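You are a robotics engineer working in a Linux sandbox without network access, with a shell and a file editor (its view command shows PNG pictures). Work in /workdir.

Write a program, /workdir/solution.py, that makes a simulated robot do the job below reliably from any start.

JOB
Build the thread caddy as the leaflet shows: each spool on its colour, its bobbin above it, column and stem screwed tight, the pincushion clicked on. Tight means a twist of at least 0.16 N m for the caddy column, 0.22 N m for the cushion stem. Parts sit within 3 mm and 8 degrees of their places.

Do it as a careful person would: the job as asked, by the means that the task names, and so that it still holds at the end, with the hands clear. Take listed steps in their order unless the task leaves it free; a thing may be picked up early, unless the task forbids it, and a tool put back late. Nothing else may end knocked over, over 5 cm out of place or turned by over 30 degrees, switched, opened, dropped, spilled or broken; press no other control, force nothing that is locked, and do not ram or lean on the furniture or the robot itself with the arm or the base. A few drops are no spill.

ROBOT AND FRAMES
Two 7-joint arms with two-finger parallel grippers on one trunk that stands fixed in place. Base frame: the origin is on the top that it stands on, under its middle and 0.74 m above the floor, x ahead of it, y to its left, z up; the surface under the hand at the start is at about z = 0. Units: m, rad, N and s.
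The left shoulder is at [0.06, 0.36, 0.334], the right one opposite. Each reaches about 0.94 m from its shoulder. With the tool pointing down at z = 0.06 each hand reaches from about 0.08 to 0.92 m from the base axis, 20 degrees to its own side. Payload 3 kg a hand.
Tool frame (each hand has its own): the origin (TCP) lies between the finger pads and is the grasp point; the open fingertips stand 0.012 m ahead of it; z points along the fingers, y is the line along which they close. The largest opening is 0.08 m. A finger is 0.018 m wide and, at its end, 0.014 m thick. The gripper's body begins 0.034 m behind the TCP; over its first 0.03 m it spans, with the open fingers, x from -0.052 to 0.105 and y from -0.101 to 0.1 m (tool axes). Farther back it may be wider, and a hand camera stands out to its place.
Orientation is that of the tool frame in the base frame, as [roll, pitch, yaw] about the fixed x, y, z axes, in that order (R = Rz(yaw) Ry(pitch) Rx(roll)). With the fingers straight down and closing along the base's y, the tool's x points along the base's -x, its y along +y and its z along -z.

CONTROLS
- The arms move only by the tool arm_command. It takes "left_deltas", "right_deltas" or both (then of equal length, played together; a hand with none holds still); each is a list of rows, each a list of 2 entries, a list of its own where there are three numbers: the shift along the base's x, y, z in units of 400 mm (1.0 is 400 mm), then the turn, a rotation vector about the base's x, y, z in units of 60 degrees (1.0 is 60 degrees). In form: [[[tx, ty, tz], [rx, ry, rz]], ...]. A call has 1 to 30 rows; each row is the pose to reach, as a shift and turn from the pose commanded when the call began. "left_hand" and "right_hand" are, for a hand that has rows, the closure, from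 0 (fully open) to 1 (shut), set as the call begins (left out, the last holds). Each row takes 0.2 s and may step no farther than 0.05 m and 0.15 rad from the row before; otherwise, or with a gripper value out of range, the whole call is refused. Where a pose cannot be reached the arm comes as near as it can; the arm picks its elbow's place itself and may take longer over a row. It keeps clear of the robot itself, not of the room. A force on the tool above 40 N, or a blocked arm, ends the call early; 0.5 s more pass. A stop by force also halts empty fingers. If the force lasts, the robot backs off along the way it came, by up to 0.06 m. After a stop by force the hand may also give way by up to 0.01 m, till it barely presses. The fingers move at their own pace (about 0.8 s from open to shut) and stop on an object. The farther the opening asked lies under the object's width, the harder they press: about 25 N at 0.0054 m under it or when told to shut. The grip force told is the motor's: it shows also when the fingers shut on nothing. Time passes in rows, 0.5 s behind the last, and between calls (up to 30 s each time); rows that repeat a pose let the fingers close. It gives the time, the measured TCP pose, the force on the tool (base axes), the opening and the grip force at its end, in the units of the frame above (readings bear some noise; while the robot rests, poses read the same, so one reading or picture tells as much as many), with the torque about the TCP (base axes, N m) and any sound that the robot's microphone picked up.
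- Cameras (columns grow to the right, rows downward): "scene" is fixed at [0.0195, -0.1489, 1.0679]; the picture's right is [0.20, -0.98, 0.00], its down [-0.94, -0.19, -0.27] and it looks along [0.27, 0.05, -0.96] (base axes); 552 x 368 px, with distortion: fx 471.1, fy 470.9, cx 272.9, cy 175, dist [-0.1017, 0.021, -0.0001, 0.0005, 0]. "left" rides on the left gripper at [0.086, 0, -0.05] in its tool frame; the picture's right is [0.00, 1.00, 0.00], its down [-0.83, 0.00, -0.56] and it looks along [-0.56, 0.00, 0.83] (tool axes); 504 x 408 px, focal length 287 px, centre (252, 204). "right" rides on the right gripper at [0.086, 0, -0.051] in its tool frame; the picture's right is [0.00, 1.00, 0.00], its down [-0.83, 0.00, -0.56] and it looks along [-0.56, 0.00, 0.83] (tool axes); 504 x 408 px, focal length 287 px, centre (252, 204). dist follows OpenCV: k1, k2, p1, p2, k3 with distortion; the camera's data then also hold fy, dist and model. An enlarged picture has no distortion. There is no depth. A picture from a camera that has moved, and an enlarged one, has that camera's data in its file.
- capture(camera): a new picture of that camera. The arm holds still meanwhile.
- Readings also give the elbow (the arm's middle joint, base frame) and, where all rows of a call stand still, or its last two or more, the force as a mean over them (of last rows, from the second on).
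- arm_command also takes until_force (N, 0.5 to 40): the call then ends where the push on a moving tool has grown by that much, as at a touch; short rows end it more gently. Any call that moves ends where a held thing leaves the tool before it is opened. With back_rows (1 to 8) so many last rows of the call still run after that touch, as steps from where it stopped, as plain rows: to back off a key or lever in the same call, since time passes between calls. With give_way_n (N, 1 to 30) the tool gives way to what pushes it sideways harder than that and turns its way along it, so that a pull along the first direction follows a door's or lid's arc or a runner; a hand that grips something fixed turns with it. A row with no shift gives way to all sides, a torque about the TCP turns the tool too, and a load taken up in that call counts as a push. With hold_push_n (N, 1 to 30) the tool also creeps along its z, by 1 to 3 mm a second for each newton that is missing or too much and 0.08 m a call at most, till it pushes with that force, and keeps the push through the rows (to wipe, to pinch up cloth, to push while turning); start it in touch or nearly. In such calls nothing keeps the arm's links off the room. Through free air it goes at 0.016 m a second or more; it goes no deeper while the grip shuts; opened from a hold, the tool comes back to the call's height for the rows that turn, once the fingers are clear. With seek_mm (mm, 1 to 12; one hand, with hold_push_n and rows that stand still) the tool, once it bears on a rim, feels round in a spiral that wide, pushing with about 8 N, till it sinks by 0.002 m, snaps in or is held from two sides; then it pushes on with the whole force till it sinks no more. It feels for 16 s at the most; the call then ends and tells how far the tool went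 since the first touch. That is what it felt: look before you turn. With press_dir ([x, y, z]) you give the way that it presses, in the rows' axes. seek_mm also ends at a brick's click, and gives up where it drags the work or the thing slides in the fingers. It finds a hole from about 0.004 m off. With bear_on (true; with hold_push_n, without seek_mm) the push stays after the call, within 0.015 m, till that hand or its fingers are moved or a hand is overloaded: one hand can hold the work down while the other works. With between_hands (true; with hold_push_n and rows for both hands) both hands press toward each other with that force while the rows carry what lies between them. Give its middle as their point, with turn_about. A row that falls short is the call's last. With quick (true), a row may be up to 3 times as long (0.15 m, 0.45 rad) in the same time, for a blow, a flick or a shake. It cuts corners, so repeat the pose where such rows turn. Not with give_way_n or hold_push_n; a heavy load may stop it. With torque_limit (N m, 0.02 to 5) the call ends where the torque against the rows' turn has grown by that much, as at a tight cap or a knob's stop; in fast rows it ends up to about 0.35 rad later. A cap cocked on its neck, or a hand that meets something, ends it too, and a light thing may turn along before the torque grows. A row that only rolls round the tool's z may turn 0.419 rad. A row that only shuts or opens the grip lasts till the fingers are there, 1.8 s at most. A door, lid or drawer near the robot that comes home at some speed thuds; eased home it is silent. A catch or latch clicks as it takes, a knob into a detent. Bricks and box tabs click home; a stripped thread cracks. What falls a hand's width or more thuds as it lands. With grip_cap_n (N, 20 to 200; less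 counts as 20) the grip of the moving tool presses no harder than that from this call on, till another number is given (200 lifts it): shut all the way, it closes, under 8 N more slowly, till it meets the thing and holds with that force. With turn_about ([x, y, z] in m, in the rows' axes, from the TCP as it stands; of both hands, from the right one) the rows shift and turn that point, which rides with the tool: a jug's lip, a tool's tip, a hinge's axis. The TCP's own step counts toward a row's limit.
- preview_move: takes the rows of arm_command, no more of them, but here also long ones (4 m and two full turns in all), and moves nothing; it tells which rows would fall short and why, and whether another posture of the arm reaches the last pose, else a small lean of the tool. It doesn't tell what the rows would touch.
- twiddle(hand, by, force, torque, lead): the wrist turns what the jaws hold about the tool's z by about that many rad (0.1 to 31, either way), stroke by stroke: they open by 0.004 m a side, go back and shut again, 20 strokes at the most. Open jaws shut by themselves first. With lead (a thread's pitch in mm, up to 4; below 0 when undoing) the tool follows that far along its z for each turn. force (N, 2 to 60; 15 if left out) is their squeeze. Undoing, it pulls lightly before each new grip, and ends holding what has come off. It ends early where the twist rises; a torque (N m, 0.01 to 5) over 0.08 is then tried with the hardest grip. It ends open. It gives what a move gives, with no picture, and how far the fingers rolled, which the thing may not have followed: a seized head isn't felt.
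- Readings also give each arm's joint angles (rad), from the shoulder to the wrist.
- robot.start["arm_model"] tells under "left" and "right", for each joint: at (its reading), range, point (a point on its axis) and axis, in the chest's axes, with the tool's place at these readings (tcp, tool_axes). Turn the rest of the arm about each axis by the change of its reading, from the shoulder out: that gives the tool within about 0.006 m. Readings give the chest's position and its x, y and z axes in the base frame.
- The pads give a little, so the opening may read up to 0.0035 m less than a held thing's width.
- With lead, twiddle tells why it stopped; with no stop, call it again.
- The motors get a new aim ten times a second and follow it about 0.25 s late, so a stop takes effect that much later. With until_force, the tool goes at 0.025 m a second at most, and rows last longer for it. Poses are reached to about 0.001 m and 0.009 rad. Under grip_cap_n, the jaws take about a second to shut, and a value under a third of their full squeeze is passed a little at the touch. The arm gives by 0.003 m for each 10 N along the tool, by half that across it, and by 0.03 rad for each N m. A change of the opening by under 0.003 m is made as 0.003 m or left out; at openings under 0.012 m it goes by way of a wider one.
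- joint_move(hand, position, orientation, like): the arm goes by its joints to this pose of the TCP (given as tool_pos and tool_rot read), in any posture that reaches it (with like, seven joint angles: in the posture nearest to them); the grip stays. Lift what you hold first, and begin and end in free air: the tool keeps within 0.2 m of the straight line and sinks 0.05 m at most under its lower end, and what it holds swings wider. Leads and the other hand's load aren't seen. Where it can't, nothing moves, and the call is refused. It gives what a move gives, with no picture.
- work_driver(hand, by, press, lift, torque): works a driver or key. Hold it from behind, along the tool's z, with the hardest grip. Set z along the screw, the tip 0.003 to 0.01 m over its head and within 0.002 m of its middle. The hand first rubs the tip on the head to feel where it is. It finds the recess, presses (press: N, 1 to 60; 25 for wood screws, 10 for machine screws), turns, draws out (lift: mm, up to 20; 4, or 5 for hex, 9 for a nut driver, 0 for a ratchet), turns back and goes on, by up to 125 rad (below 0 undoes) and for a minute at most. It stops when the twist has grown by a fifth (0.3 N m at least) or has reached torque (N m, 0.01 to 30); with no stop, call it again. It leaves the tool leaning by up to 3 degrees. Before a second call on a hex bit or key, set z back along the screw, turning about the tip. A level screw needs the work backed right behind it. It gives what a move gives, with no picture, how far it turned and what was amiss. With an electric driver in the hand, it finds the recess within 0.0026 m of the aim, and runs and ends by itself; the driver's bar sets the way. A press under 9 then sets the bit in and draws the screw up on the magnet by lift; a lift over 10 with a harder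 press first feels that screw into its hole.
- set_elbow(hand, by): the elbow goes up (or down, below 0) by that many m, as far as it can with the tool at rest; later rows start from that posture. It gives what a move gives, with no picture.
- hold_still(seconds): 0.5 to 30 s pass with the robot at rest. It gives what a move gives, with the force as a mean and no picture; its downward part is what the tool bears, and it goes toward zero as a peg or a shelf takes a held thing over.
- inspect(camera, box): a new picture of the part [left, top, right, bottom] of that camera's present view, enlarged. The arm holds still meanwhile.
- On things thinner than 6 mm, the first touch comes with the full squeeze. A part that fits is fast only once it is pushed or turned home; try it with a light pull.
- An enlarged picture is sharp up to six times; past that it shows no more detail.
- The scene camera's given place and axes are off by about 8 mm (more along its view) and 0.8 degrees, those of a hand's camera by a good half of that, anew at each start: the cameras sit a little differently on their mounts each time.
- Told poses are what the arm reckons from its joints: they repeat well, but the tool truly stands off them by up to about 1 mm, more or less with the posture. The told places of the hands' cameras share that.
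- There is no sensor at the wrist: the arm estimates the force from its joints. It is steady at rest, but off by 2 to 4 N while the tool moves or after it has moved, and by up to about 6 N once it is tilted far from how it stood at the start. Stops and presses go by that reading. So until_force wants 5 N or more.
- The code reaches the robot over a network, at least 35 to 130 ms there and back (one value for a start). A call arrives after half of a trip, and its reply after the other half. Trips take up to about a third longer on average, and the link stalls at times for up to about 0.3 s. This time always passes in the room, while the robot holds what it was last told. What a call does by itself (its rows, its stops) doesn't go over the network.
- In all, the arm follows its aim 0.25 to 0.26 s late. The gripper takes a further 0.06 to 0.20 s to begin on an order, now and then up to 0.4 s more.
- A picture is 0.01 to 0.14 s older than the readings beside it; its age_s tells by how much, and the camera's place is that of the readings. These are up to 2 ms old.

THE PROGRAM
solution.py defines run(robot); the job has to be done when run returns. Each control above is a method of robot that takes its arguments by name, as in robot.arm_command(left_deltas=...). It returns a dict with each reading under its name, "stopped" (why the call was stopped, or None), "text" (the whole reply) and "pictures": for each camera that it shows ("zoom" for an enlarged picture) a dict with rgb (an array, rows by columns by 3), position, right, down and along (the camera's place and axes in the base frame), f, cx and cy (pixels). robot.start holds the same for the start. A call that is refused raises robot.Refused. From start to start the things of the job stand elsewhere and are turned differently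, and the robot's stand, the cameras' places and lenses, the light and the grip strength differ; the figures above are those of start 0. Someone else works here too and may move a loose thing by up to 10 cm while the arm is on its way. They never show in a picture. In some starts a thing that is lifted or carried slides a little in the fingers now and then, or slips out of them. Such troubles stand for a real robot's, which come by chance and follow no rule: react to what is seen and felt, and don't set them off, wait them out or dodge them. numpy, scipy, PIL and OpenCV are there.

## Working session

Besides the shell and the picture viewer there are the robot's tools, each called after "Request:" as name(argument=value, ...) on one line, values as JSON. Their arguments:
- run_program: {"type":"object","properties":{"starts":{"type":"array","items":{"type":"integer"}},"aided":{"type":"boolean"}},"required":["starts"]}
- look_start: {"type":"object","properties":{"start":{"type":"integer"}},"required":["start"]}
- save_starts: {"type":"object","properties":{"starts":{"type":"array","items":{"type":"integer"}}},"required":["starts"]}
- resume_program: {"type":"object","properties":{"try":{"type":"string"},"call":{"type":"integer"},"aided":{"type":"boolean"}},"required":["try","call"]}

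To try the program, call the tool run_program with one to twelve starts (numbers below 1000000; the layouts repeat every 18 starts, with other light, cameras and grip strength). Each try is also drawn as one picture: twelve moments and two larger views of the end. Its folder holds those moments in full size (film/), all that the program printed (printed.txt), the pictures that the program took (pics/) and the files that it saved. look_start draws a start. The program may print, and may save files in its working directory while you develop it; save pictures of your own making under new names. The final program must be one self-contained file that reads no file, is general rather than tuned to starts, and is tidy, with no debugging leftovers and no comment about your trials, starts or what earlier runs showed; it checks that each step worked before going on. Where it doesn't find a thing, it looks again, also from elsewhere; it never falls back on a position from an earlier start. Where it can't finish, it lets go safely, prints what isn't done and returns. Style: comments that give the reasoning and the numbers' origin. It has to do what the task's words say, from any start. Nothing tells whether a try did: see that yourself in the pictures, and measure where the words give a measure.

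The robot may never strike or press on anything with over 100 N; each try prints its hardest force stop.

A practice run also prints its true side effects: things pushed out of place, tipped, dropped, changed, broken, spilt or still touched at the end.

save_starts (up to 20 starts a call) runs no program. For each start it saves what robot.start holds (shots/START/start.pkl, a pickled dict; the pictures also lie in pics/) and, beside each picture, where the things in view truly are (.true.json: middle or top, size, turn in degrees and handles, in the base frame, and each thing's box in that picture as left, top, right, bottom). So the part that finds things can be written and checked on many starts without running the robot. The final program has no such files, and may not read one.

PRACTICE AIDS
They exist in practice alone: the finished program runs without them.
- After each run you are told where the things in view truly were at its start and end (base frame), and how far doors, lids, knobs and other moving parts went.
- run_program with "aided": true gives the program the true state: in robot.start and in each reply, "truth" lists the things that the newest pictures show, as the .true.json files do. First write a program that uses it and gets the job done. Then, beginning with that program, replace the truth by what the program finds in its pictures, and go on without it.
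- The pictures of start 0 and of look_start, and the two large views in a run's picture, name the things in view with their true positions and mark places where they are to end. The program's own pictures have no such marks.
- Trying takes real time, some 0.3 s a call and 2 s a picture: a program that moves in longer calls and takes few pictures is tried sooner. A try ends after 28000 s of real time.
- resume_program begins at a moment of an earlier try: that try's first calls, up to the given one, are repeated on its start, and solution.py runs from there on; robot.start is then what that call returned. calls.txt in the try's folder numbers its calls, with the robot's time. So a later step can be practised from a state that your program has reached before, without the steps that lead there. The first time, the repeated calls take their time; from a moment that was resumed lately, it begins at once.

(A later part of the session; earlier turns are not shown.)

View /workdir/tmp/s0.png

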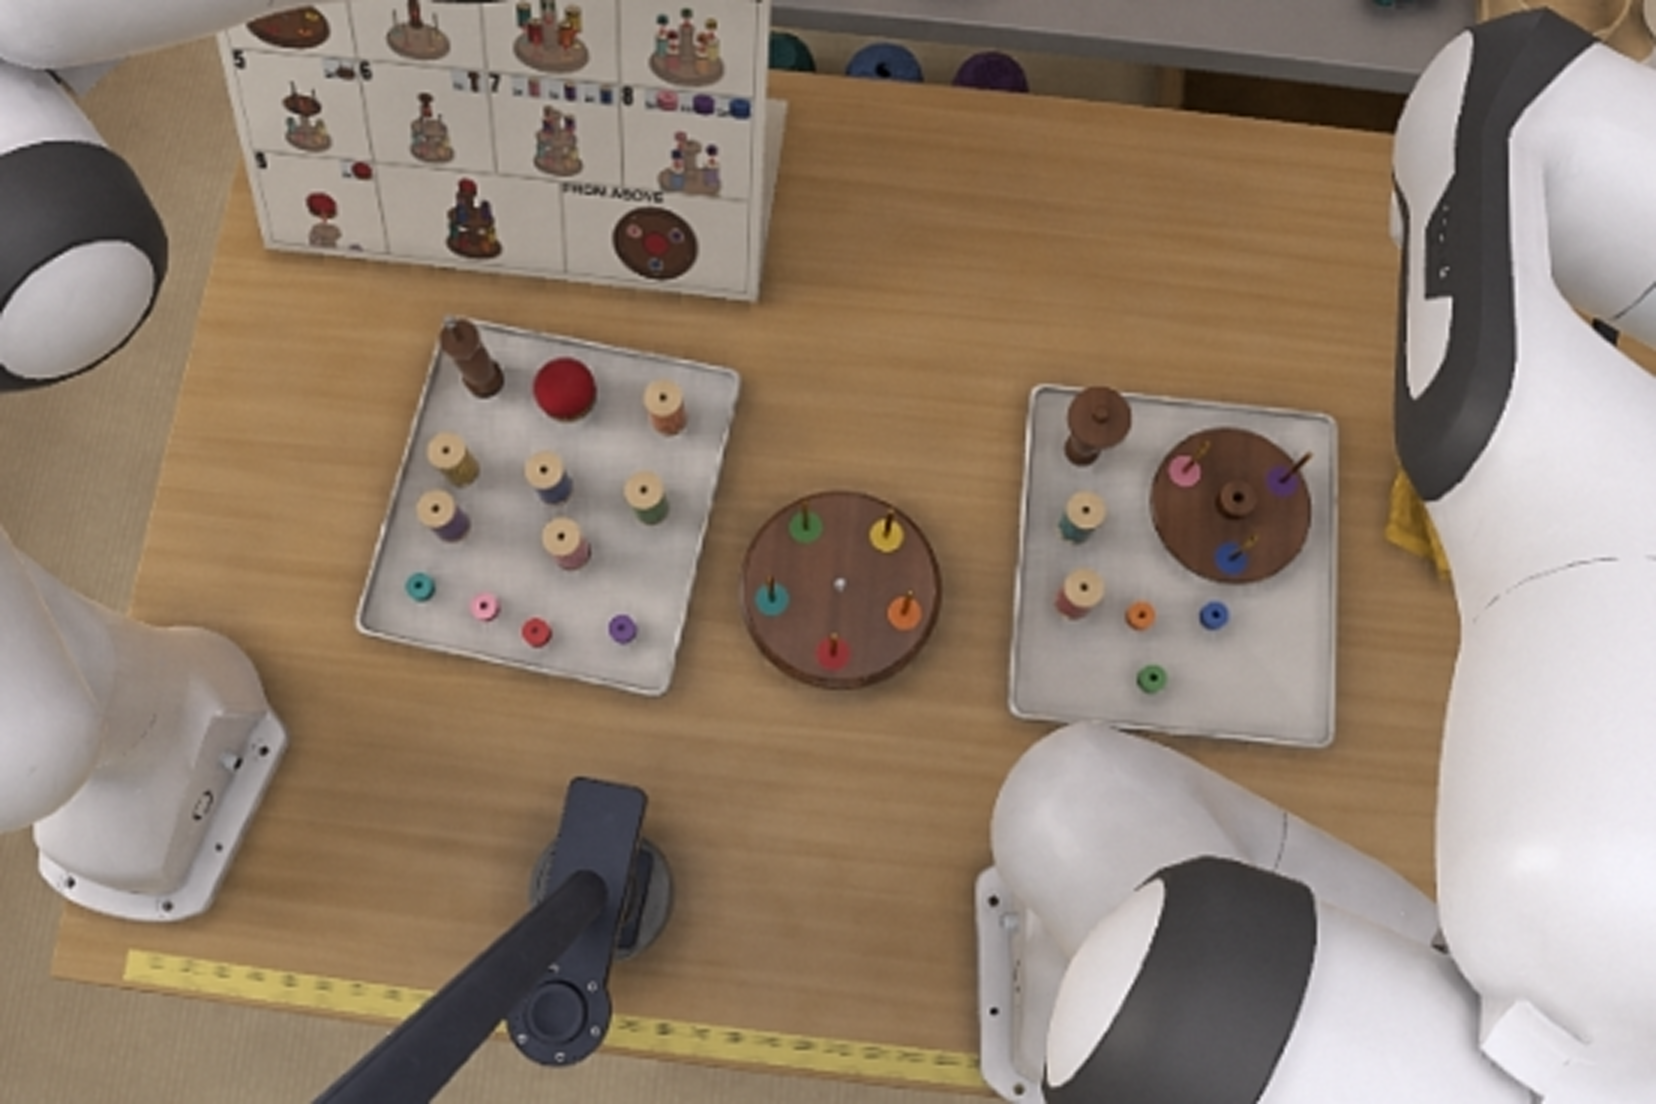

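View /workdir/tmp/grid0.png

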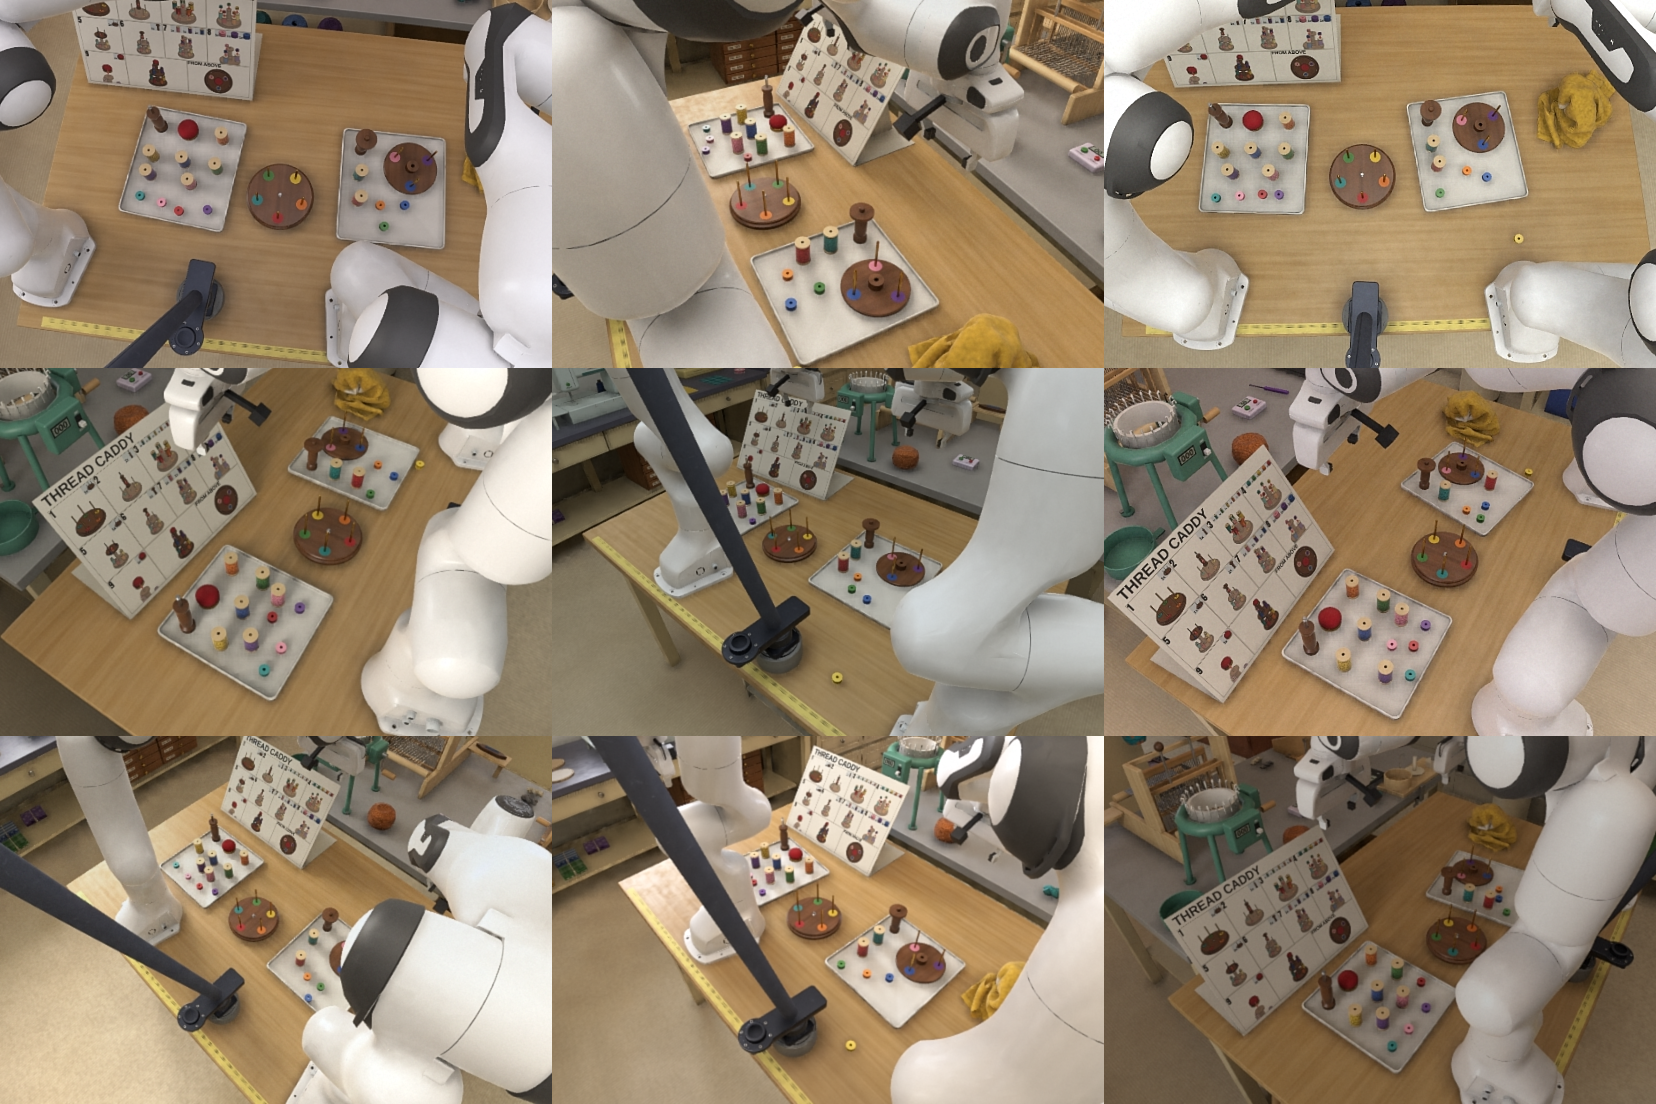

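View /workdir/tmp/grid1.png

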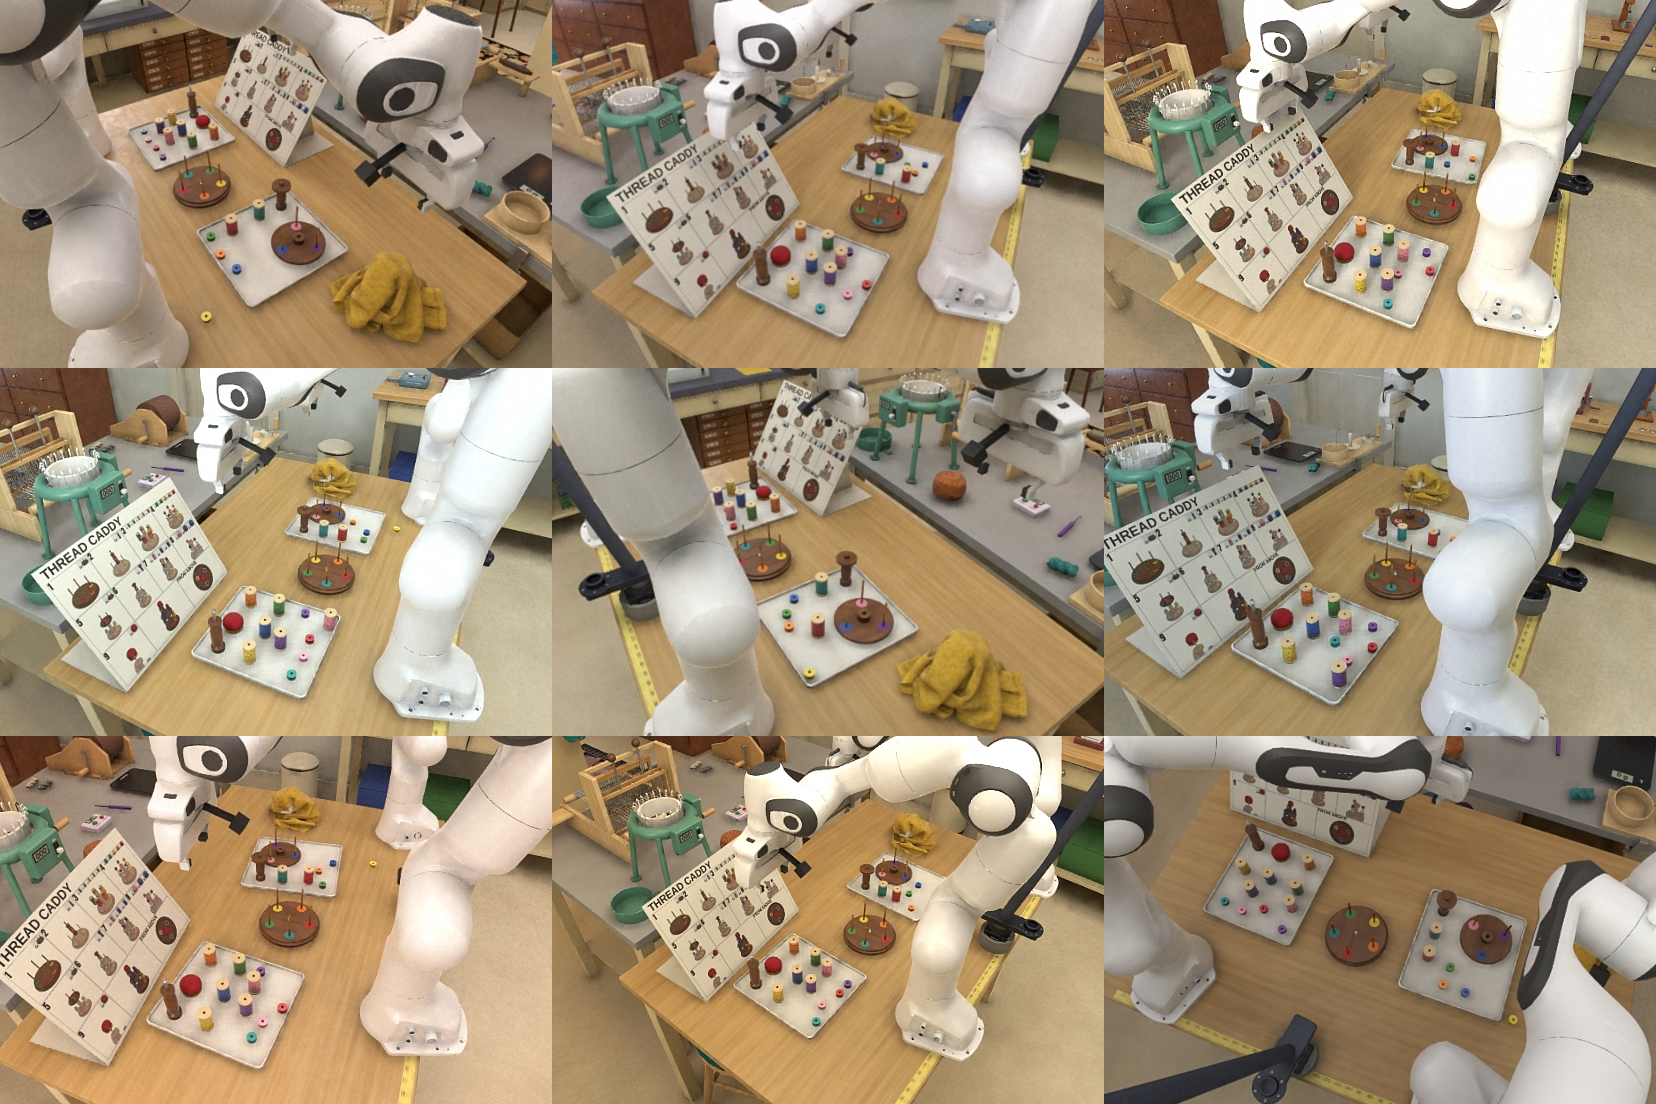

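```bash
cd /workdir; python3 -c "
import json,pickle,numpy as np
for i in range(18):
    d=pickle.load(open(f'shots/{i}/start.pkl','rb'))
    print('==',i,'L',d['left_tool_pos'],'R',d['right_tool_pos'],'cam',d['pictures']['scene']['position'],d['pictures']['scene']['f'], d['chest position'], d['arm_model']['left']['point'][0],d['arm_model']['right']['point'][0])
    T={}
    for c in ['scene','left','right']:
        for t in json.load(open(f'shots/{i}/pics/000_{c}.true.json'))['things']:
            T[(t['name'],tuple(t['centre']))]=t
    for n in sorted(set(k[0] for k in T)):
        print('  ',n,[(*k[1],T[k]['tilt']) if T[k]['tilt'] else k[1] for k in sorted(T) if k[0]==n],[ (T[k]['size'],T[k]['yaw']) for k in T if k[0]==n][0])
"
```

```text
== 0 L [0.6246, -0.0077, 0.2938] R [0.4266, -0.4874, 0.3607] cam [ 0.0195 -0.1489  1.0679] 471.1 [-0.0001, -0.0001, 0.3339] [0.06, 0.36, 0.0] [0.06, -0.36, 0.0]
   caddy tier [(0.383, -0.416, 0.043)] ([0.128, 0.128, 0.078], -85.0)
   silk bobbin [(0.179, 0.096, 0.01), (0.19, 0.14, 0.01), (0.194, 0.032, 0.01), (0.196, 0.194, 0.01), (0.234, -0.372, 0.01), (0.281, -0.356, 0.01), (0.292, -0.413, 0.01)] ([0.021, 0.021, 0.012], -173.0)
   silk spool [(0.247, 0.085, 0.029), (0.25, 0.184, 0.029), (0.283, -0.304, 0.029), (0.294, 0.033, 0.029), (0.295, 0.111, 0.029), (0.296, 0.189, 0.029), (0.343, -0.297, 0.029), (0.369, 0.035, 0.029)] ([0.029, 0.029, 0.05], -85.0)
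== 1 L [0.5849, 0.2476, 0.2735] R [0.5066, -0.1963, 0.2759] cam [ 0.0333 -0.6191  0.7069] 471.5 [0.0001, -0.0001, 0.334] [0.06, 0.36, 0.0] [0.06, -0.36, 0.0]
   caddy tier [(0.386, -0.203, 0.043)] ([0.128, 0.128, 0.078], -94.0)
   silk bobbin [(0.184, -0.278, 0.006), (0.236, -0.16, 0.01), (0.26, -0.099, 0.01), (0.261, 0.355, 0.01), (0.295, 0.448, 0.01), (0.296, -0.155, 0.01), (0.341, 0.274, 0.01)] ([0.021, 0.021, 0.012], -30.0)
   silk spool [(0.305, -0.076, 0.029), (0.333, 0.318, 0.029), (0.34, 0.413, 0.029), (0.365, -0.079, 0.029), (0.383, 0.281, 0.029), (0.388, 0.359, 0.029), (0.394, 0.437, 0.029), (0.458, 0.278, 0.029)] ([0.029, 0.029, 0.05], -94.0)
== 2 L [0.6678, 0.1145, 0.2765] R [0.5324, -0.3654, 0.3522] cam [ 0.0758 -0.021   1.0663] 458.6 [-0.0001, -0.0, 0.3339] [0.06, 0.36, 0.0] [0.06, -0.36, 0.0]
   caddy tier [(0.446, -0.255, 0.043)] ([0.128, 0.128, 0.078], -79.0)
   silk bobbin [(0.181, -0.345, 0.006), (0.249, 0.361, 0.01), (0.262, 0.251, 0.01), (0.263, 0.212, 0.01), (0.281, -0.162, 0.01), (0.323, -0.272, 0.01), (0.337, -0.225, 0.01)] ([0.021, 0.021, 0.012], -89.0)
   silk spool [(0.309, 0.327, 0.029), (0.31, 0.232, 0.029), (0.346, -0.155, 0.029), (0.36, 0.356, 0.029), (0.362, 0.278, 0.029), (0.363, 0.2, 0.029), (0.394, -0.141, 0.029), (0.438, 0.204, 0.029)] ([0.029, 0.029, 0.05], 44.0)
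== 3 L [0.5226, 0.152, 0.2799] R [0.4756, -0.298, 0.3048] cam [0.1575 0.7121 0.8336] 455.5 [0.0001, -0.0, 0.3339] [0.06, 0.36, 0.0] [0.06, -0.36, 0.0]
   caddy tier [(0.361, -0.217, 0.043)] ([0.128, 0.128, 0.078], -97.0)
   silk bobbin [(0.157, -0.222, 0.006), (0.208, -0.15, 0.01), (0.246, -0.067, 0.01), (0.256, -0.172, 0.01), (0.288, 0.289, 0.01), (0.3, 0.437, 0.01), (0.33, 0.33, 0.01)] ([0.021, 0.021, 0.012], 86.0)
   silk spool [(0.287, -0.087, 0.029), (0.335, 0.289, 0.029), (0.344, 0.399, 0.029), (0.346, -0.093, 0.029), (0.38, 0.266, 0.029), (0.389, 0.343, 0.029), (0.399, 0.421, 0.029), (0.455, 0.26, 0.029)] ([0.029, 0.029, 0.05], -97.0)
== 4 L [0.4898, 0.4596, 0.2943] R [0.5421, 0.0436, 0.3022] cam [-0.2408 -0.3812  0.6628] 364.0 [0.0001, -0.0002, 0.3341] [0.06, 0.36, 0.0] [0.06, -0.36, 0.0]
   caddy column [(0.369, 0.596, 0.065)] ([0.032, 0.032, 0.122], -88.0)
   caddy tier [(0.385, -0.035, 0.043)] ([0.128, 0.128, 0.078], -84.0)
   cushion stem [(0.406, 0.088, 0.047)] ([0.048, 0.048, 0.086], -84.0)
   silk bobbin [(0.04, -0.13, 0.006), (0.239, -0.041, 0.01), (0.24, 0.007, 0.01), (0.242, 0.413, 0.01), (0.281, 0.024, 0.01)] ([0.021, 0.021, 0.012], 1.0)
   silk spool [(0.24, 0.562, 0.029), (0.243, 0.467, 0.029), (0.282, 0.074, 0.029), (0.291, 0.592, 0.029), (0.293, 0.514, 0.029), (0.296, 0.436, 0.029), (0.341, 0.083, 0.029), (0.37, 0.441, 0.029)] ([0.029, 0.029, 0.05], -84.0)
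== 5 L [0.5034, 0.1917, 0.3354] R [0.5399, -0.213, 0.3172] cam [0.1418 0.7485 0.8805] 470.5 [0.0001, 0.0, 0.3339] [0.06, 0.36, 0.0] [0.06, -0.36, 0.0]
   caddy tier [(0.389, -0.234, 0.043)] ([0.128, 0.128, 0.078], -104.0)
   silk bobbin [(0.218, -0.309, 0.006), (0.259, 0.376, 0.01), (0.278, 0.261, 0.01), (0.279, -0.08, 0.01), (0.28, 0.316, 0.01), (0.282, -0.127, 0.01), (0.32, -0.09, 0.01)] ([0.021, 0.021, 0.012], -92.0)
   silk spool [(0.297, -0.203, 0.029), (0.301, 0.4, 0.029), (0.329, 0.272, 0.029), (0.378, 0.259, 0.029), (0.381, 0.337, 0.029), (0.384, 0.415, 0.029), (0.39, -0.108, 0.029), (0.453, 0.259, 0.029)] ([0.029, 0.029, 0.05], 137.0)
== 6 L [0.6019, 0.1774, 0.335] R [0.5014, -0.2797, 0.2743] cam [-0.1039 -0.2936  0.9477] 354.8 [0.0001, -0.0001, 0.334] [0.06, 0.36, 0.0] [0.06, -0.36, 0.0]
   caddy tier [(0.347, -0.171, 0.043)] ([0.128, 0.128, 0.078], -91.0)
   silk bobbin [(0.176, -0.155, 0.01), (0.213, 0.345, 0.01), (0.213, 0.405, 0.01), (0.214, 0.473, 0.01), (0.221, -0.112, 0.01), (0.224, -0.158, 0.01), (0.233, 0.292, 0.01)] ([0.021, 0.021, 0.012], 68.0)
   silk spool [(0.242, -0.066, 0.029), (0.261, 0.345, 0.029), (0.265, 0.394, 0.029), (0.312, 0.312, 0.029), (0.313, 0.39, 0.029), (0.314, 0.468, 0.029), (0.318, -0.048, 0.029), (0.388, 0.314, 0.029)] ([0.029, 0.029, 0.05], -180.0)
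== 7 L [0.0687, 0.7795, 0.2855] R [0.5248, 0.0046, 0.2765] cam [-0.1658 -0.3191  0.7559] 365.8 [0.0002, 0.0, 0.3339] [0.06, 0.36, 0.0] [0.06, -0.36, 0.0]
   caddy tier [(0.365, -0.035, 0.043)] ([0.128, 0.128, 0.078], -86.0)
   silk bobbin [(0.082, -0.096, 0.006), (0.176, 0.587, 0.01), (0.177, 0.432, 0.01), (0.179, 0.487, 0.01), (0.199, 0.081, 0.01), (0.231, 0.021, 0.01), (0.268, -0.021, 0.01)] ([0.021, 0.021, 0.012], -91.0)
   silk spool [(0.226, 0.466, 0.029), (0.228, 0.561, 0.029), (0.268, 0.079, 0.029), (0.277, 0.432, 0.029), (0.279, 0.51, 0.029), (0.281, 0.588, 0.029), (0.328, 0.085, 0.029), (0.352, 0.434, 0.029)] ([0.029, 0.029, 0.05], -86.0)
== 8 L [0.551, 0.1904, 0.3379] R [0.4963, -0.26, 0.2707] cam [0.0046 0.7967 0.8067] 418.4 [-0.0001, -0.0, 0.334] [0.06, 0.36, 0.0] [0.06, -0.36, 0.0]
   caddy tier [(0.362, -0.19, 0.043)] ([0.128, 0.128, 0.078], -85.0)
   silk bobbin [(0.206, -0.082, 0.01), (0.233, 0.311, 0.01), (0.236, 0.379, 0.01), (0.243, 0.433, 0.01), (0.246, -0.121, 0.01), (0.263, -0.16, 0.01), (0.279, 0.256, 0.01)] ([0.021, 0.021, 0.012], -130.0)
   silk spool [(0.261, -0.079, 0.029), (0.285, 0.328, 0.029), (0.29, 0.399, 0.029), (0.32, -0.071, 0.029), (0.338, 0.27, 0.029), (0.34, 0.348, 0.029), (0.343, 0.426, 0.029), (0.413, 0.271, 0.029)] ([0.029, 0.029, 0.05], -85.0)
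== 9 L [0.5817, 0.065, 0.3379] R [0.5224, -0.4511, 0.293] cam [ 0.1085 -0.7622  0.7299] 393.8 [-0.0, -0.0, 0.334] [0.06, 0.36, 0.0] [0.06, -0.36, 0.0]
   caddy tier [(0.438, -0.274, 0.043)] ([0.128, 0.128, 0.078], -84.0)
   silk bobbin [(0.178, -0.35, 0.006), (0.236, 0.352, 0.01), (0.246, 0.245, 0.01), (0.252, 0.19, 0.01), (0.264, -0.222, 0.01), (0.264, -0.162, 0.01), (0.279, -0.275, 0.01)] ([0.021, 0.021, 0.012], -84.0)
   silk spool [(0.287, 0.324, 0.029), (0.294, 0.257, 0.029), (0.317, -0.168, 0.029), (0.336, 0.357, 0.029), (0.343, 0.28, 0.029), (0.351, 0.202, 0.029), (0.396, -0.155, 0.029), (0.425, 0.212, 0.029)] ([0.029, 0.029, 0.05], 33.0)
== 10 L [0.539, 0.4012, 0.2785] R [0.5852, -0.0598, 0.3118] cam [0.0848 0.9764 0.6806] 381.0 [-0.0001, 0.0, 0.334] [0.06, 0.36, 0.0] [0.06, -0.36, 0.0]
   caddy column [(0.435, 0.547, 0.065)] ([0.032, 0.032, 0.122], -93.0)
   caddy tier [(0.366, -0.09, 0.043)] ([0.128, 0.128, 0.078], -93.0)
   silk bobbin [(0.222, -0.073, 0.01), (0.223, 0.462, 0.01), (0.239, -0.011, 0.01), (0.25, 0.504, 0.01), (0.287, 0.561, 0.01), (0.296, 0.387, 0.01)] ([0.021, 0.021, 0.012], 134.0)
   silk spool [(0.256, 0.037, 0.029), (0.299, 0.428, 0.029), (0.301, 0.484, 0.029), (0.342, 0.033, 0.029), (0.35, 0.393, 0.029), (0.353, 0.471, 0.029), (0.357, 0.549, 0.029), (0.425, 0.392, 0.029)] ([0.029, 0.029, 0.05], -74.0)
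== 11 L [0.6246, 0.3107, 0.2784] R [0.6239, -0.2124, 0.3441] cam [0.0501 0.9441 0.7246] 388.7 [-0.0001, 0.0, 0.334] [0.06, 0.36, 0.0] [0.06, -0.36, 0.0]
   caddy tier [(0.391, -0.142, 0.043)] ([0.128, 0.128, 0.078], -84.0)
   silk bobbin [(0.198, 0.371, 0.01), (0.21, -0.028, 0.01), (0.226, 0.321, 0.01), (0.234, -0.123, 0.01), (0.247, 0.495, 0.01), (0.261, 0.411, 0.01), (0.3, -0.057, 0.01)] ([0.021, 0.021, 0.012], 51.0)
   silk spool [(0.27, 0.453, 0.029), (0.273, 0.358, 0.029), (0.297, -0.13, 0.029), (0.321, 0.482, 0.029), (0.323, 0.404, 0.029), (0.326, 0.326, 0.029), (0.348, -0.024, 0.029), (0.401, 0.332, 0.029)] ([0.029, 0.029, 0.05], -87.0)
== 12 L [0.5242, 0.1859, 0.307] R [0.4656, -0.3103, 0.3243] cam [0.1572 0.9307 0.7161] 403.9 [0.0001, -0.0, 0.3341] [0.06, 0.36, 0.0] [0.06, -0.36, 0.0]
   caddy tier [(0.369, -0.217, 0.043)] ([0.128, 0.128, 0.078], -96.0)
   silk bobbin [(0.136, -0.201, 0.006), (0.224, -0.148, 0.01), (0.227, -0.104, 0.01), (0.275, -0.192, 0.01), (0.282, 0.329, 0.01), (0.293, 0.436, 0.01), (0.313, 0.255, 0.01)] ([0.021, 0.021, 0.012], -96.0)
   silk spool [(0.25, 0.274, 0.029), (0.291, -0.089, 0.029), (0.34, 0.366, 0.029), (0.351, -0.093, 0.029), (0.377, 0.267, 0.029), (0.384, 0.344, 0.029), (0.392, 0.422, 0.029), (0.451, 0.262, 0.029)] ([0.029, 0.029, 0.05], -96.0)
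== 13 L [0.553, 0.0588, 0.2755] R [0.5486, -0.4285, 0.3651] cam [-0.0194 -0.7828  0.7011] 432.2 [-0.0002, 0.0002, 0.3341] [0.06, 0.36, 0.0] [0.06, -0.36, 0.0]
   caddy column [(0.428, 0.34, 0.065)] ([0.032, 0.032, 0.122], -90.0)
   caddy tier [(0.385, -0.3, 0.043)] ([0.128, 0.128, 0.078], -90.0)
   cushion stem [(0.421, -0.18, 0.047)] ([0.048, 0.048, 0.086], -90.0)
   silk bobbin [(0.218, -0.356, 0.01), (0.241, -0.233, 0.01), (0.254, -0.199, 0.01), (0.285, 0.167, 0.01), (0.29, -0.167, 0.01)] ([0.021, 0.021, 0.012], -5.0)
   silk spool [(0.286, -0.277, 0.029), (0.297, 0.216, 0.029), (0.298, 0.311, 0.029), (0.349, 0.183, 0.029), (0.349, 0.261, 0.029), (0.35, 0.339, 0.029), (0.356, -0.177, 0.029), (0.424, 0.185, 0.029)] ([0.029, 0.029, 0.05], -107.0)
== 14 L [0.6458, 0.1955, 0.3203] R [0.5256, -0.3836, 0.2688] cam [0.0116 0.8299 0.6387] 401.1 [-0.0, -0.0001, 0.3341] [0.06, 0.36, 0.0] [0.06, -0.36, 0.0]
   caddy column [(0.48, 0.398, 0.065)] ([0.032, 0.032, 0.122], -94.0)
   caddy tier [(0.402, -0.239, 0.043)] ([0.128, 0.128, 0.078], -93.0)
   cushion stem [(0.443, -0.121, 0.047)] ([0.048, 0.048, 0.086], -93.0)
   pincushion [(0.475, 0.328, 0.021)] ([0.049, 0.049, 0.034], -94.0)
   silk bobbin [(0.265, 0.305, 0.01), (0.291, 0.251, 0.01), (0.294, 0.359, 0.01), (0.341, 0.325, 0.01)] ([0.021, 0.021, 0.012], -28.0)
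   silk spool [(0.283, 0.409, 0.029), (0.288, -0.131, 0.029), (0.342, 0.282, 0.029), (0.378, -0.116, 0.029), (0.391, 0.246, 0.029), (0.396, 0.324, 0.029), (0.402, 0.402, 0.029), (0.466, 0.244, 0.029)] ([0.029, 0.029, 0.05], 157.0)
== 15 L [0.4912, 0.2829, 0.3159] R [0.5266, -0.1836, 0.3188] cam [0.2059 0.8913 0.7718] 419.9 [0.0002, 0.0, 0.3338] [0.06, 0.36, 0.0] [0.06, -0.36, 0.0]
   caddy tier [(0.414, -0.146, 0.043)] ([0.128, 0.128, 0.078], -89.0)
   silk bobbin [(0.131, -0.16, 0.006), (0.25, -0.134, 0.01), (0.267, -0.026, 0.01), (0.286, -0.088, 0.01), (0.294, 0.397, 0.01), (0.34, 0.479, 0.01), (0.363, 0.311, 0.01)] ([0.021, 0.021, 0.012], -63.0)
   silk spool [(0.309, -0.036, 0.029), (0.366, 0.358, 0.029), (0.368, 0.42, 0.029), (0.382, -0.024, 0.029), (0.411, 0.317, 0.029), (0.425, 0.393, 0.029), (0.439, 0.47, 0.029), (0.485, 0.306, 0.029)] ([0.029, 0.029, 0.05], 165.0)
== 16 L [0.476, 0.4251, 0.3029] R [0.6515, -0.1653, 0.2587] cam [-0.1252  1.0822  1.0168] 471.5 [-0.0, 0.0, 0.334] [0.06, 0.36, 0.0] [0.06, -0.36, 0.0]
   caddy tier [(0.403, -0.107, 0.043)] ([0.128, 0.128, 0.078], -93.0)
   silk bobbin [(0.269, 0.021, 0.01), (0.27, 0.391, 0.01), (0.27, 0.536, 0.01), (0.271, 0.429, 0.01), (0.287, 0.487, 0.01), (0.302, -0.093, 0.01), (0.307, -0.037, 0.01)] ([0.021, 0.021, 0.012], -97.0)
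   silk spool [(0.33, 0.012, 0.029), (0.339, 0.388, 0.029), (0.341, 0.459, 0.029), (0.379, 0.016, 0.029), (0.386, 0.376, 0.029), (0.39, 0.454, 0.029), (0.394, 0.532, 0.029), (0.462, 0.375, 0.029)] ([0.029, 0.029, 0.05], 177.0)
== 17 L [0.5419, -0.0114, 0.3322] R [0.405, -0.4315, 0.3311] cam [-0.0062 -0.2062  1.0902] 471.5 [0.0002, -0.0, 0.334] [0.06, 0.36, 0.0] [0.06, -0.36, 0.0]
   caddy tier [(0.447, -0.271, 0.043)] ([0.128, 0.128, 0.078], -83.0)
   silk bobbin [(0.239, 0.356, 0.01), (0.242, 0.185, 0.01), (0.267, 0.255, 0.01), (0.294, -0.403, 0.006), (0.296, -0.224, 0.01), (0.302, -0.279, 0.01), (0.342, -0.223, 0.01)] ([0.021, 0.021, 0.012], 99.0)
   silk spool [(0.294, 0.306, 0.029), (0.305, 0.195, 0.029), (0.339, 0.36, 0.029), (0.344, -0.163, 0.029), (0.345, 0.282, 0.029), (0.351, 0.205, 0.029), (0.403, -0.154, 0.029), (0.426, 0.214, 0.029)] ([0.029, 0.029, 0.05], -83.0)
```

Request:
look_start(start=3)

```text
time: 0.0
left_tool_pos: [0.5226, 0.152, 0.2799]
left_tool_rot: [3.141, 0.0, -3.14]
left_ft_force: [0.0, 0.1, 0.1]
left_moment: [0.0, 0.0, 0.01]
left_finger_gap: 0.0799
left_grasp_force: 0.0
left_joint angles: [-0.155, -0.07, 0.572, 2.281, 0.047, 0.92, 0.389]
left_elbow: [0.1141, 0.3231, 0.6539]
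right_tool_pos: [0.4756, -0.298, 0.3048]
right_tool_rot: [-3.14, 0.0, -3.14]
right_ft_force: [0.0, 0.1, 0.0]
right_moment: [-0.03, 0.0, 0.0]
right_finger_gap: 0.0799
right_grasp_force: 0.1
right_joint angles: [0.063, -0.354, 0.082, 2.52, 0.033, 0.976, 0.12]
right_elbow: [0.0269, -0.355, 0.6591]
chest position: [0.0001, -0.0, 0.3339]
chest axes: [[1.0, 0.0002, 0.0], [-0.0002, 1.0, 0.0], [0.0, 0.0, 1.0]]
pictures: runs/002_start3/pics/000_scene.png, runs/002_start3/pics/000_right.png, runs/002_start3/pics/000_left.png
```

View /workdir/runs/002_start3/pics/000_scene.png

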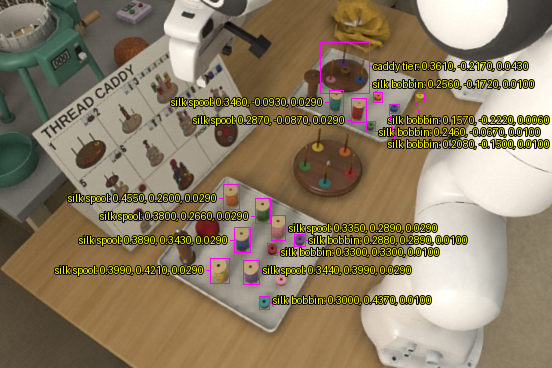

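```bash
cd /workdir; cat > solution.py <<'EOF'
import numpy as np, cv2, pickle
from scipy.spatial.transform import Rotation as Rot

def run(robot):
    print([m for m in dir(robot) if not m.startswith('_')])
    print(robot.start.get('truth'))
    # enlarged views of the leaflet and of the parts
    for box in ([20,40,150,160],[110,20,260,150],[60,130,190,255],[150,90,270,210],[155,175,255,275],[190,170,290,270],[180,250,280,335],[240,190,340,290],[285,120,375,210],[285,40,375,130]):
        r=robot.inspect(camera='scene',box=box)
        z=r['pictures']['zoom']
        print({k:(v if k!='rgb' else v.shape) for k,v in z.items()})
    print(r['text'])
EOF
```

```text
(no output)
```

Request:
run_program(starts=[3], aided=true)

```text
start 3: the program ran to its end; ended at 1 s after 10 calls; force stops 0; side effects: none; picture: runs/003_start3/film.png
truly, at the start (base frame, m): caddy tier middle [0.361, -0.217, 0.043], turned -97.0 degrees; silk spool middle [0.287, -0.087, 0.029], turned -97.0 degrees; silk bobbin middle [0.33, 0.33, 0.01], turned 86.0 degrees; silk spool middle [0.455, 0.26, 0.029], turned -97.0 degrees; silk bobbin middle [0.256, -0.172, 0.01], turned -179.0 degrees; silk spool middle [0.399, 0.421, 0.029], turned -97.0 degrees; silk bobbin middle [0.157, -0.222, 0.006], turned 26.0 degrees; silk spool middle [0.38, 0.266, 0.029], turned -97.0 degrees; silk bobbin middle [0.246, -0.067, 0.01], turned -75.0 degrees; silk spool middle [0.346, -0.093, 0.029], turned -97.0 degrees; silk bobbin middle [0.3, 0.437, 0.01], turned -97.0 degrees; silk spool middle [0.389, 0.343, 0.029], turned -97.0 degrees; silk bobbin middle [0.208, -0.15, 0.01], turned -86.0 degrees; silk spool middle [0.344, 0.399, 0.029], turned -97.0 degrees;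 silk bobbin middle [0.288, 0.289, 0.01], turned -83.0 degrees; silk spool middle [0.335, 0.289, 0.029], turned 76.0 degrees
truly, at the end (base frame, m): caddy tier middle [0.361, -0.217, 0.043], turned -97.0 degrees; silk spool middle [0.287, -0.087, 0.029], turned -97.0 degrees; silk bobbin middle [0.33, 0.33, 0.01], turned 86.0 degrees; silk spool middle [0.455, 0.26, 0.029], turned -97.0 degrees; silk bobbin middle [0.256, -0.172, 0.01], turned -179.0 degrees; silk spool middle [0.399, 0.421, 0.029], turned -97.0 degrees; silk bobbin middle [0.157, -0.222, 0.006], turned 26.0 degrees; silk spool middle [0.38, 0.266, 0.029], turned -97.0 degrees; silk bobbin middle [0.246, -0.067, 0.01], turned -75.0 degrees; silk spool middle [0.346, -0.093, 0.029], turned -97.0 degrees; silk bobbin middle [0.3, 0.437, 0.01], turned -97.0 degrees; silk spool middle [0.389, 0.343, 0.029], turned -97.0 degrees; silk bobbin middle [0.208, -0.15, 0.01], turned -86.0 degrees; silk spool middle [0.344, 0.399, 0.029], turned -97.0 degrees; silk bobbin middle [0.288, 0.289, 0.01], turned -83.0 degrees; silk spool middle [0.335, 0.289, 0.029], turned 76.0 degrees
1,  0.7347, -0.5992]), 'along': array([ 0.2381, -0.5499, -0.8006]), 'f': 1350.2, 'cx': 850.2, 'cy': 416.9, 'age_s': 0.032, 'rgb': (372, 552, 3)}
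{'position': array([0.1575, 0.7121, 0.8336]), 'right': array([-0.9177, -0.3973,  0.    ]), 'down': array([-0.3181,  0.7347, -0.5992]), 'along': array([ 0.2381, -0.5499, -0.8006]), 'f': 1266.1, 'cx': 526.1, 'cy': 441.7, 'age_s': 0.029, 'rgb': (372, 552, 3)}
{'position': array([0.1575, 0.7121, 0.8336]), 'right': array([-0.9177, -0.3973,  0.    ]), 'down': array([-0.3181,  0.7347, -0.5992]), 'along': array([ 0.2381, -0.5499, -0.8006]), 'f': 1322.2, 'cx': 714.0, 'cy': 133.6, 'age_s': 0.026, 'rgb': (372, 552, 3)}
{'position': array([0.1575, 0.7121, 0.8336]), 'right': array([-0.9177, -0.3973,  0.    ]), 'down': array([-0.3181,  0.7347, -0.5992]), 'along': array([ 0.2381, -0.5499, -0.8006]), 'f': 1397.6, 'cx': 471.2, 'cy': 263.8, 'age_s': 0.033, 'rgb': (372, 552, 3)}
{'position': array([0.1575, 0.7121, 0.8336]), 'right': array([-0.9177, -0.3973,  0.    ]), 'down': array([-0.3181,  0.7347, -0.5992]), 'along': array([ 0.2381, -0.5499, -0.8006]), 'f': 1674.4, 'cx': 528.3, 'cy': -0.1, 'age_s': 0.03, 'rgb': (372, 552, 3)}
{'position': array([0.1575, 0.7121, 0.8336]), 'right': array([-0.9177, -0.3973,  0.    ]), 'down': array([-0.3181,  0.7347, -0.5992]), 'along': array([ 0.2381, -0.5499, -0.8006]), 'f': 1681.8, 'cx': 398.7, 'cy': 18.6, 'age_s': 0.027, 'rgb': (372, 552, 3)}
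{'position': array([0.1575, 0.7121, 0.8336]), 'right': array([-0.9177, -0.3973,  0.    ]), 'down': array([-0.3181,  0.7347, -0.5992]), 'along': array([ 0.2381, -0.5499, -0.8006]), 'f': 1937.6, 'cx': 461.6, 'cy': -320.3, 'age_s': 0.044, 'rgb': (372, 552, 3)}
{'position': array([0.1575, 0.7121, 0.8336]), 'right': array([-0.9177, -0.3973,  0.    ]), 'down': array([-0.3181,  0.7347, -0.5992]), 'along': array([ 0.2381, -0.5499, -0.8006]), 'f': 1678.8, 'cx': 212.4, 'cy': -55.4, 'age_s': 0.041, 'rgb': (372, 552, 3)}
{'position': array([0.1575, 0.7121, 0.8336]), 'right': array([-0.9177, -0.3973,  0.    ]), 'down': array([-0.3181,  0.7347, -0.5992]), 'along': array([ 0.2381, -0.5499, -0.8006]), 'f': 1871.2, 'cx': 40.2, 'cy': 227.4, 'age_s': 0.025, 'rgb': (372, 552, 3)}
{'position': array([0.1575, 0.7121, 0.8336]), 'right': array([-0.9177, -0.3973,  0.    ]), 'down': array([-0.3181,  0.7347, -0.5992]), 'along': array([ 0.2381, -0.5499, -0.8006]), 'f': 1847.7, 'cx': 41.5, 'cy': 555.1, 'age_s': 0.046, 'rgb': (372, 552, 3)}
4.06 times; it has an f, cx and cy of its own
```

```bash
cd /workdir; ls runs/003_start3 runs/003_start3/pics; head -c 1200 runs/003_start3/printed.txt; cat runs/003_start3/calls.txt; python3 -c "
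import cv2,glob,numpy as np
fs=sorted(glob.glob('runs/003_start3/pics/*zoom*.png'))
ims=[cv2.imread(f) for f in fs]
ims+= [np.zeros_like(ims[0])]*2
cv2.imwrite('tmp/a.png',np.vstack([np.hstack(ims[3*r:3*r+3]) for r in range(4)]))
"
```

```text
runs/003_start3:
calls.txt
film
film.png
pics
printed.txt
solution.py

runs/003_start3/pics:
000_left.json
000_left.png
000_right.json
000_right.png
000_scene.json
000_scene.png
001_zoom.json
001_zoom.png
002_zoom.json
002_zoom.png
003_zoom.json
003_zoom.png
004_zoom.json
004_zoom.png
005_zoom.json
005_zoom.png
006_zoom.json
006_zoom.png
007_zoom.json
007_zoom.png
008_zoom.json
008_zoom.png
009_zoom.json
009_zoom.png
010_zoom.json
010_zoom.png
['Refused', 'start']
[{'name': 'caddy tier', 'centre': [0.361, -0.217, 0.043], 'size': [0.128, 0.128, 0.078], 'yaw': -97.0, 'tilt': 0, 'foot_top_z': [0.004, 0.082]}, {'name': 'silk spool', 'centre': [0.287, -0.087, 0.029], 'size': [0.029, 0.029, 0.05], 'yaw': -97.0, 'tilt': 0, 'foot_top_z': [0.004, 0.054]}, {'name': 'silk bobbin', 'centre': [0.33, 0.33, 0.01], 'size': [0.021, 0.021, 0.012], 'yaw': 86.0, 'tilt': 0, 'foot_top_z': [0.004, 0.016]}, {'name': 'silk spool', 'centre': [0.455, 0.26, 0.029], 'size': [0.029, 0.029, 0.05], 'yaw': -97.0, 'tilt': 0, 'foot_top_z': [0.004, 0.054]}, {'name': 'silk bobbin', 'centre': [0.256, -0.172, 0.01], 'size': [0.021, 0.021, 0.012], 'yaw': -179.0, 'tilt': 0, 'foot_top_z': [0.004, 0.016]}, {'name': 'silk spool', 'centre': [0.399, 0.421, 0.029], 'size': [0.029, 0.029, 0.05], 'yaw': -97.0, 'tilt': 0, 'foot_top_z': [0.004, 0.054]}, {'name': 'silk bobbin', 'centre': [0.157, -0.222, 0.006], 'size': [0.021, 0.021, 0.012], 'yaw': 26.0, 'tilt': 0, 'foot_top_z': [0.0, 0.012]}, {'name': 'silk spool', 'centre': [0.38, 0.266, 0.029], 'size': [0.029, 0.029, 0.05], 'yaw':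 -97.0, 'tilt': 0, 'foot_top_z': [0.004, 0.054]}, {'name': 'silk bobbin', 'centre': [0.2461 0.1 s inspect
2 0.2 s inspect
3 0.3 s inspect
4 0.5 s inspect
5 0.6 s inspect
6 0.8 s inspect
7 0.9 s inspect
8 1.0 s inspect
9 1.2 s inspect
10 1.3 s inspect
```

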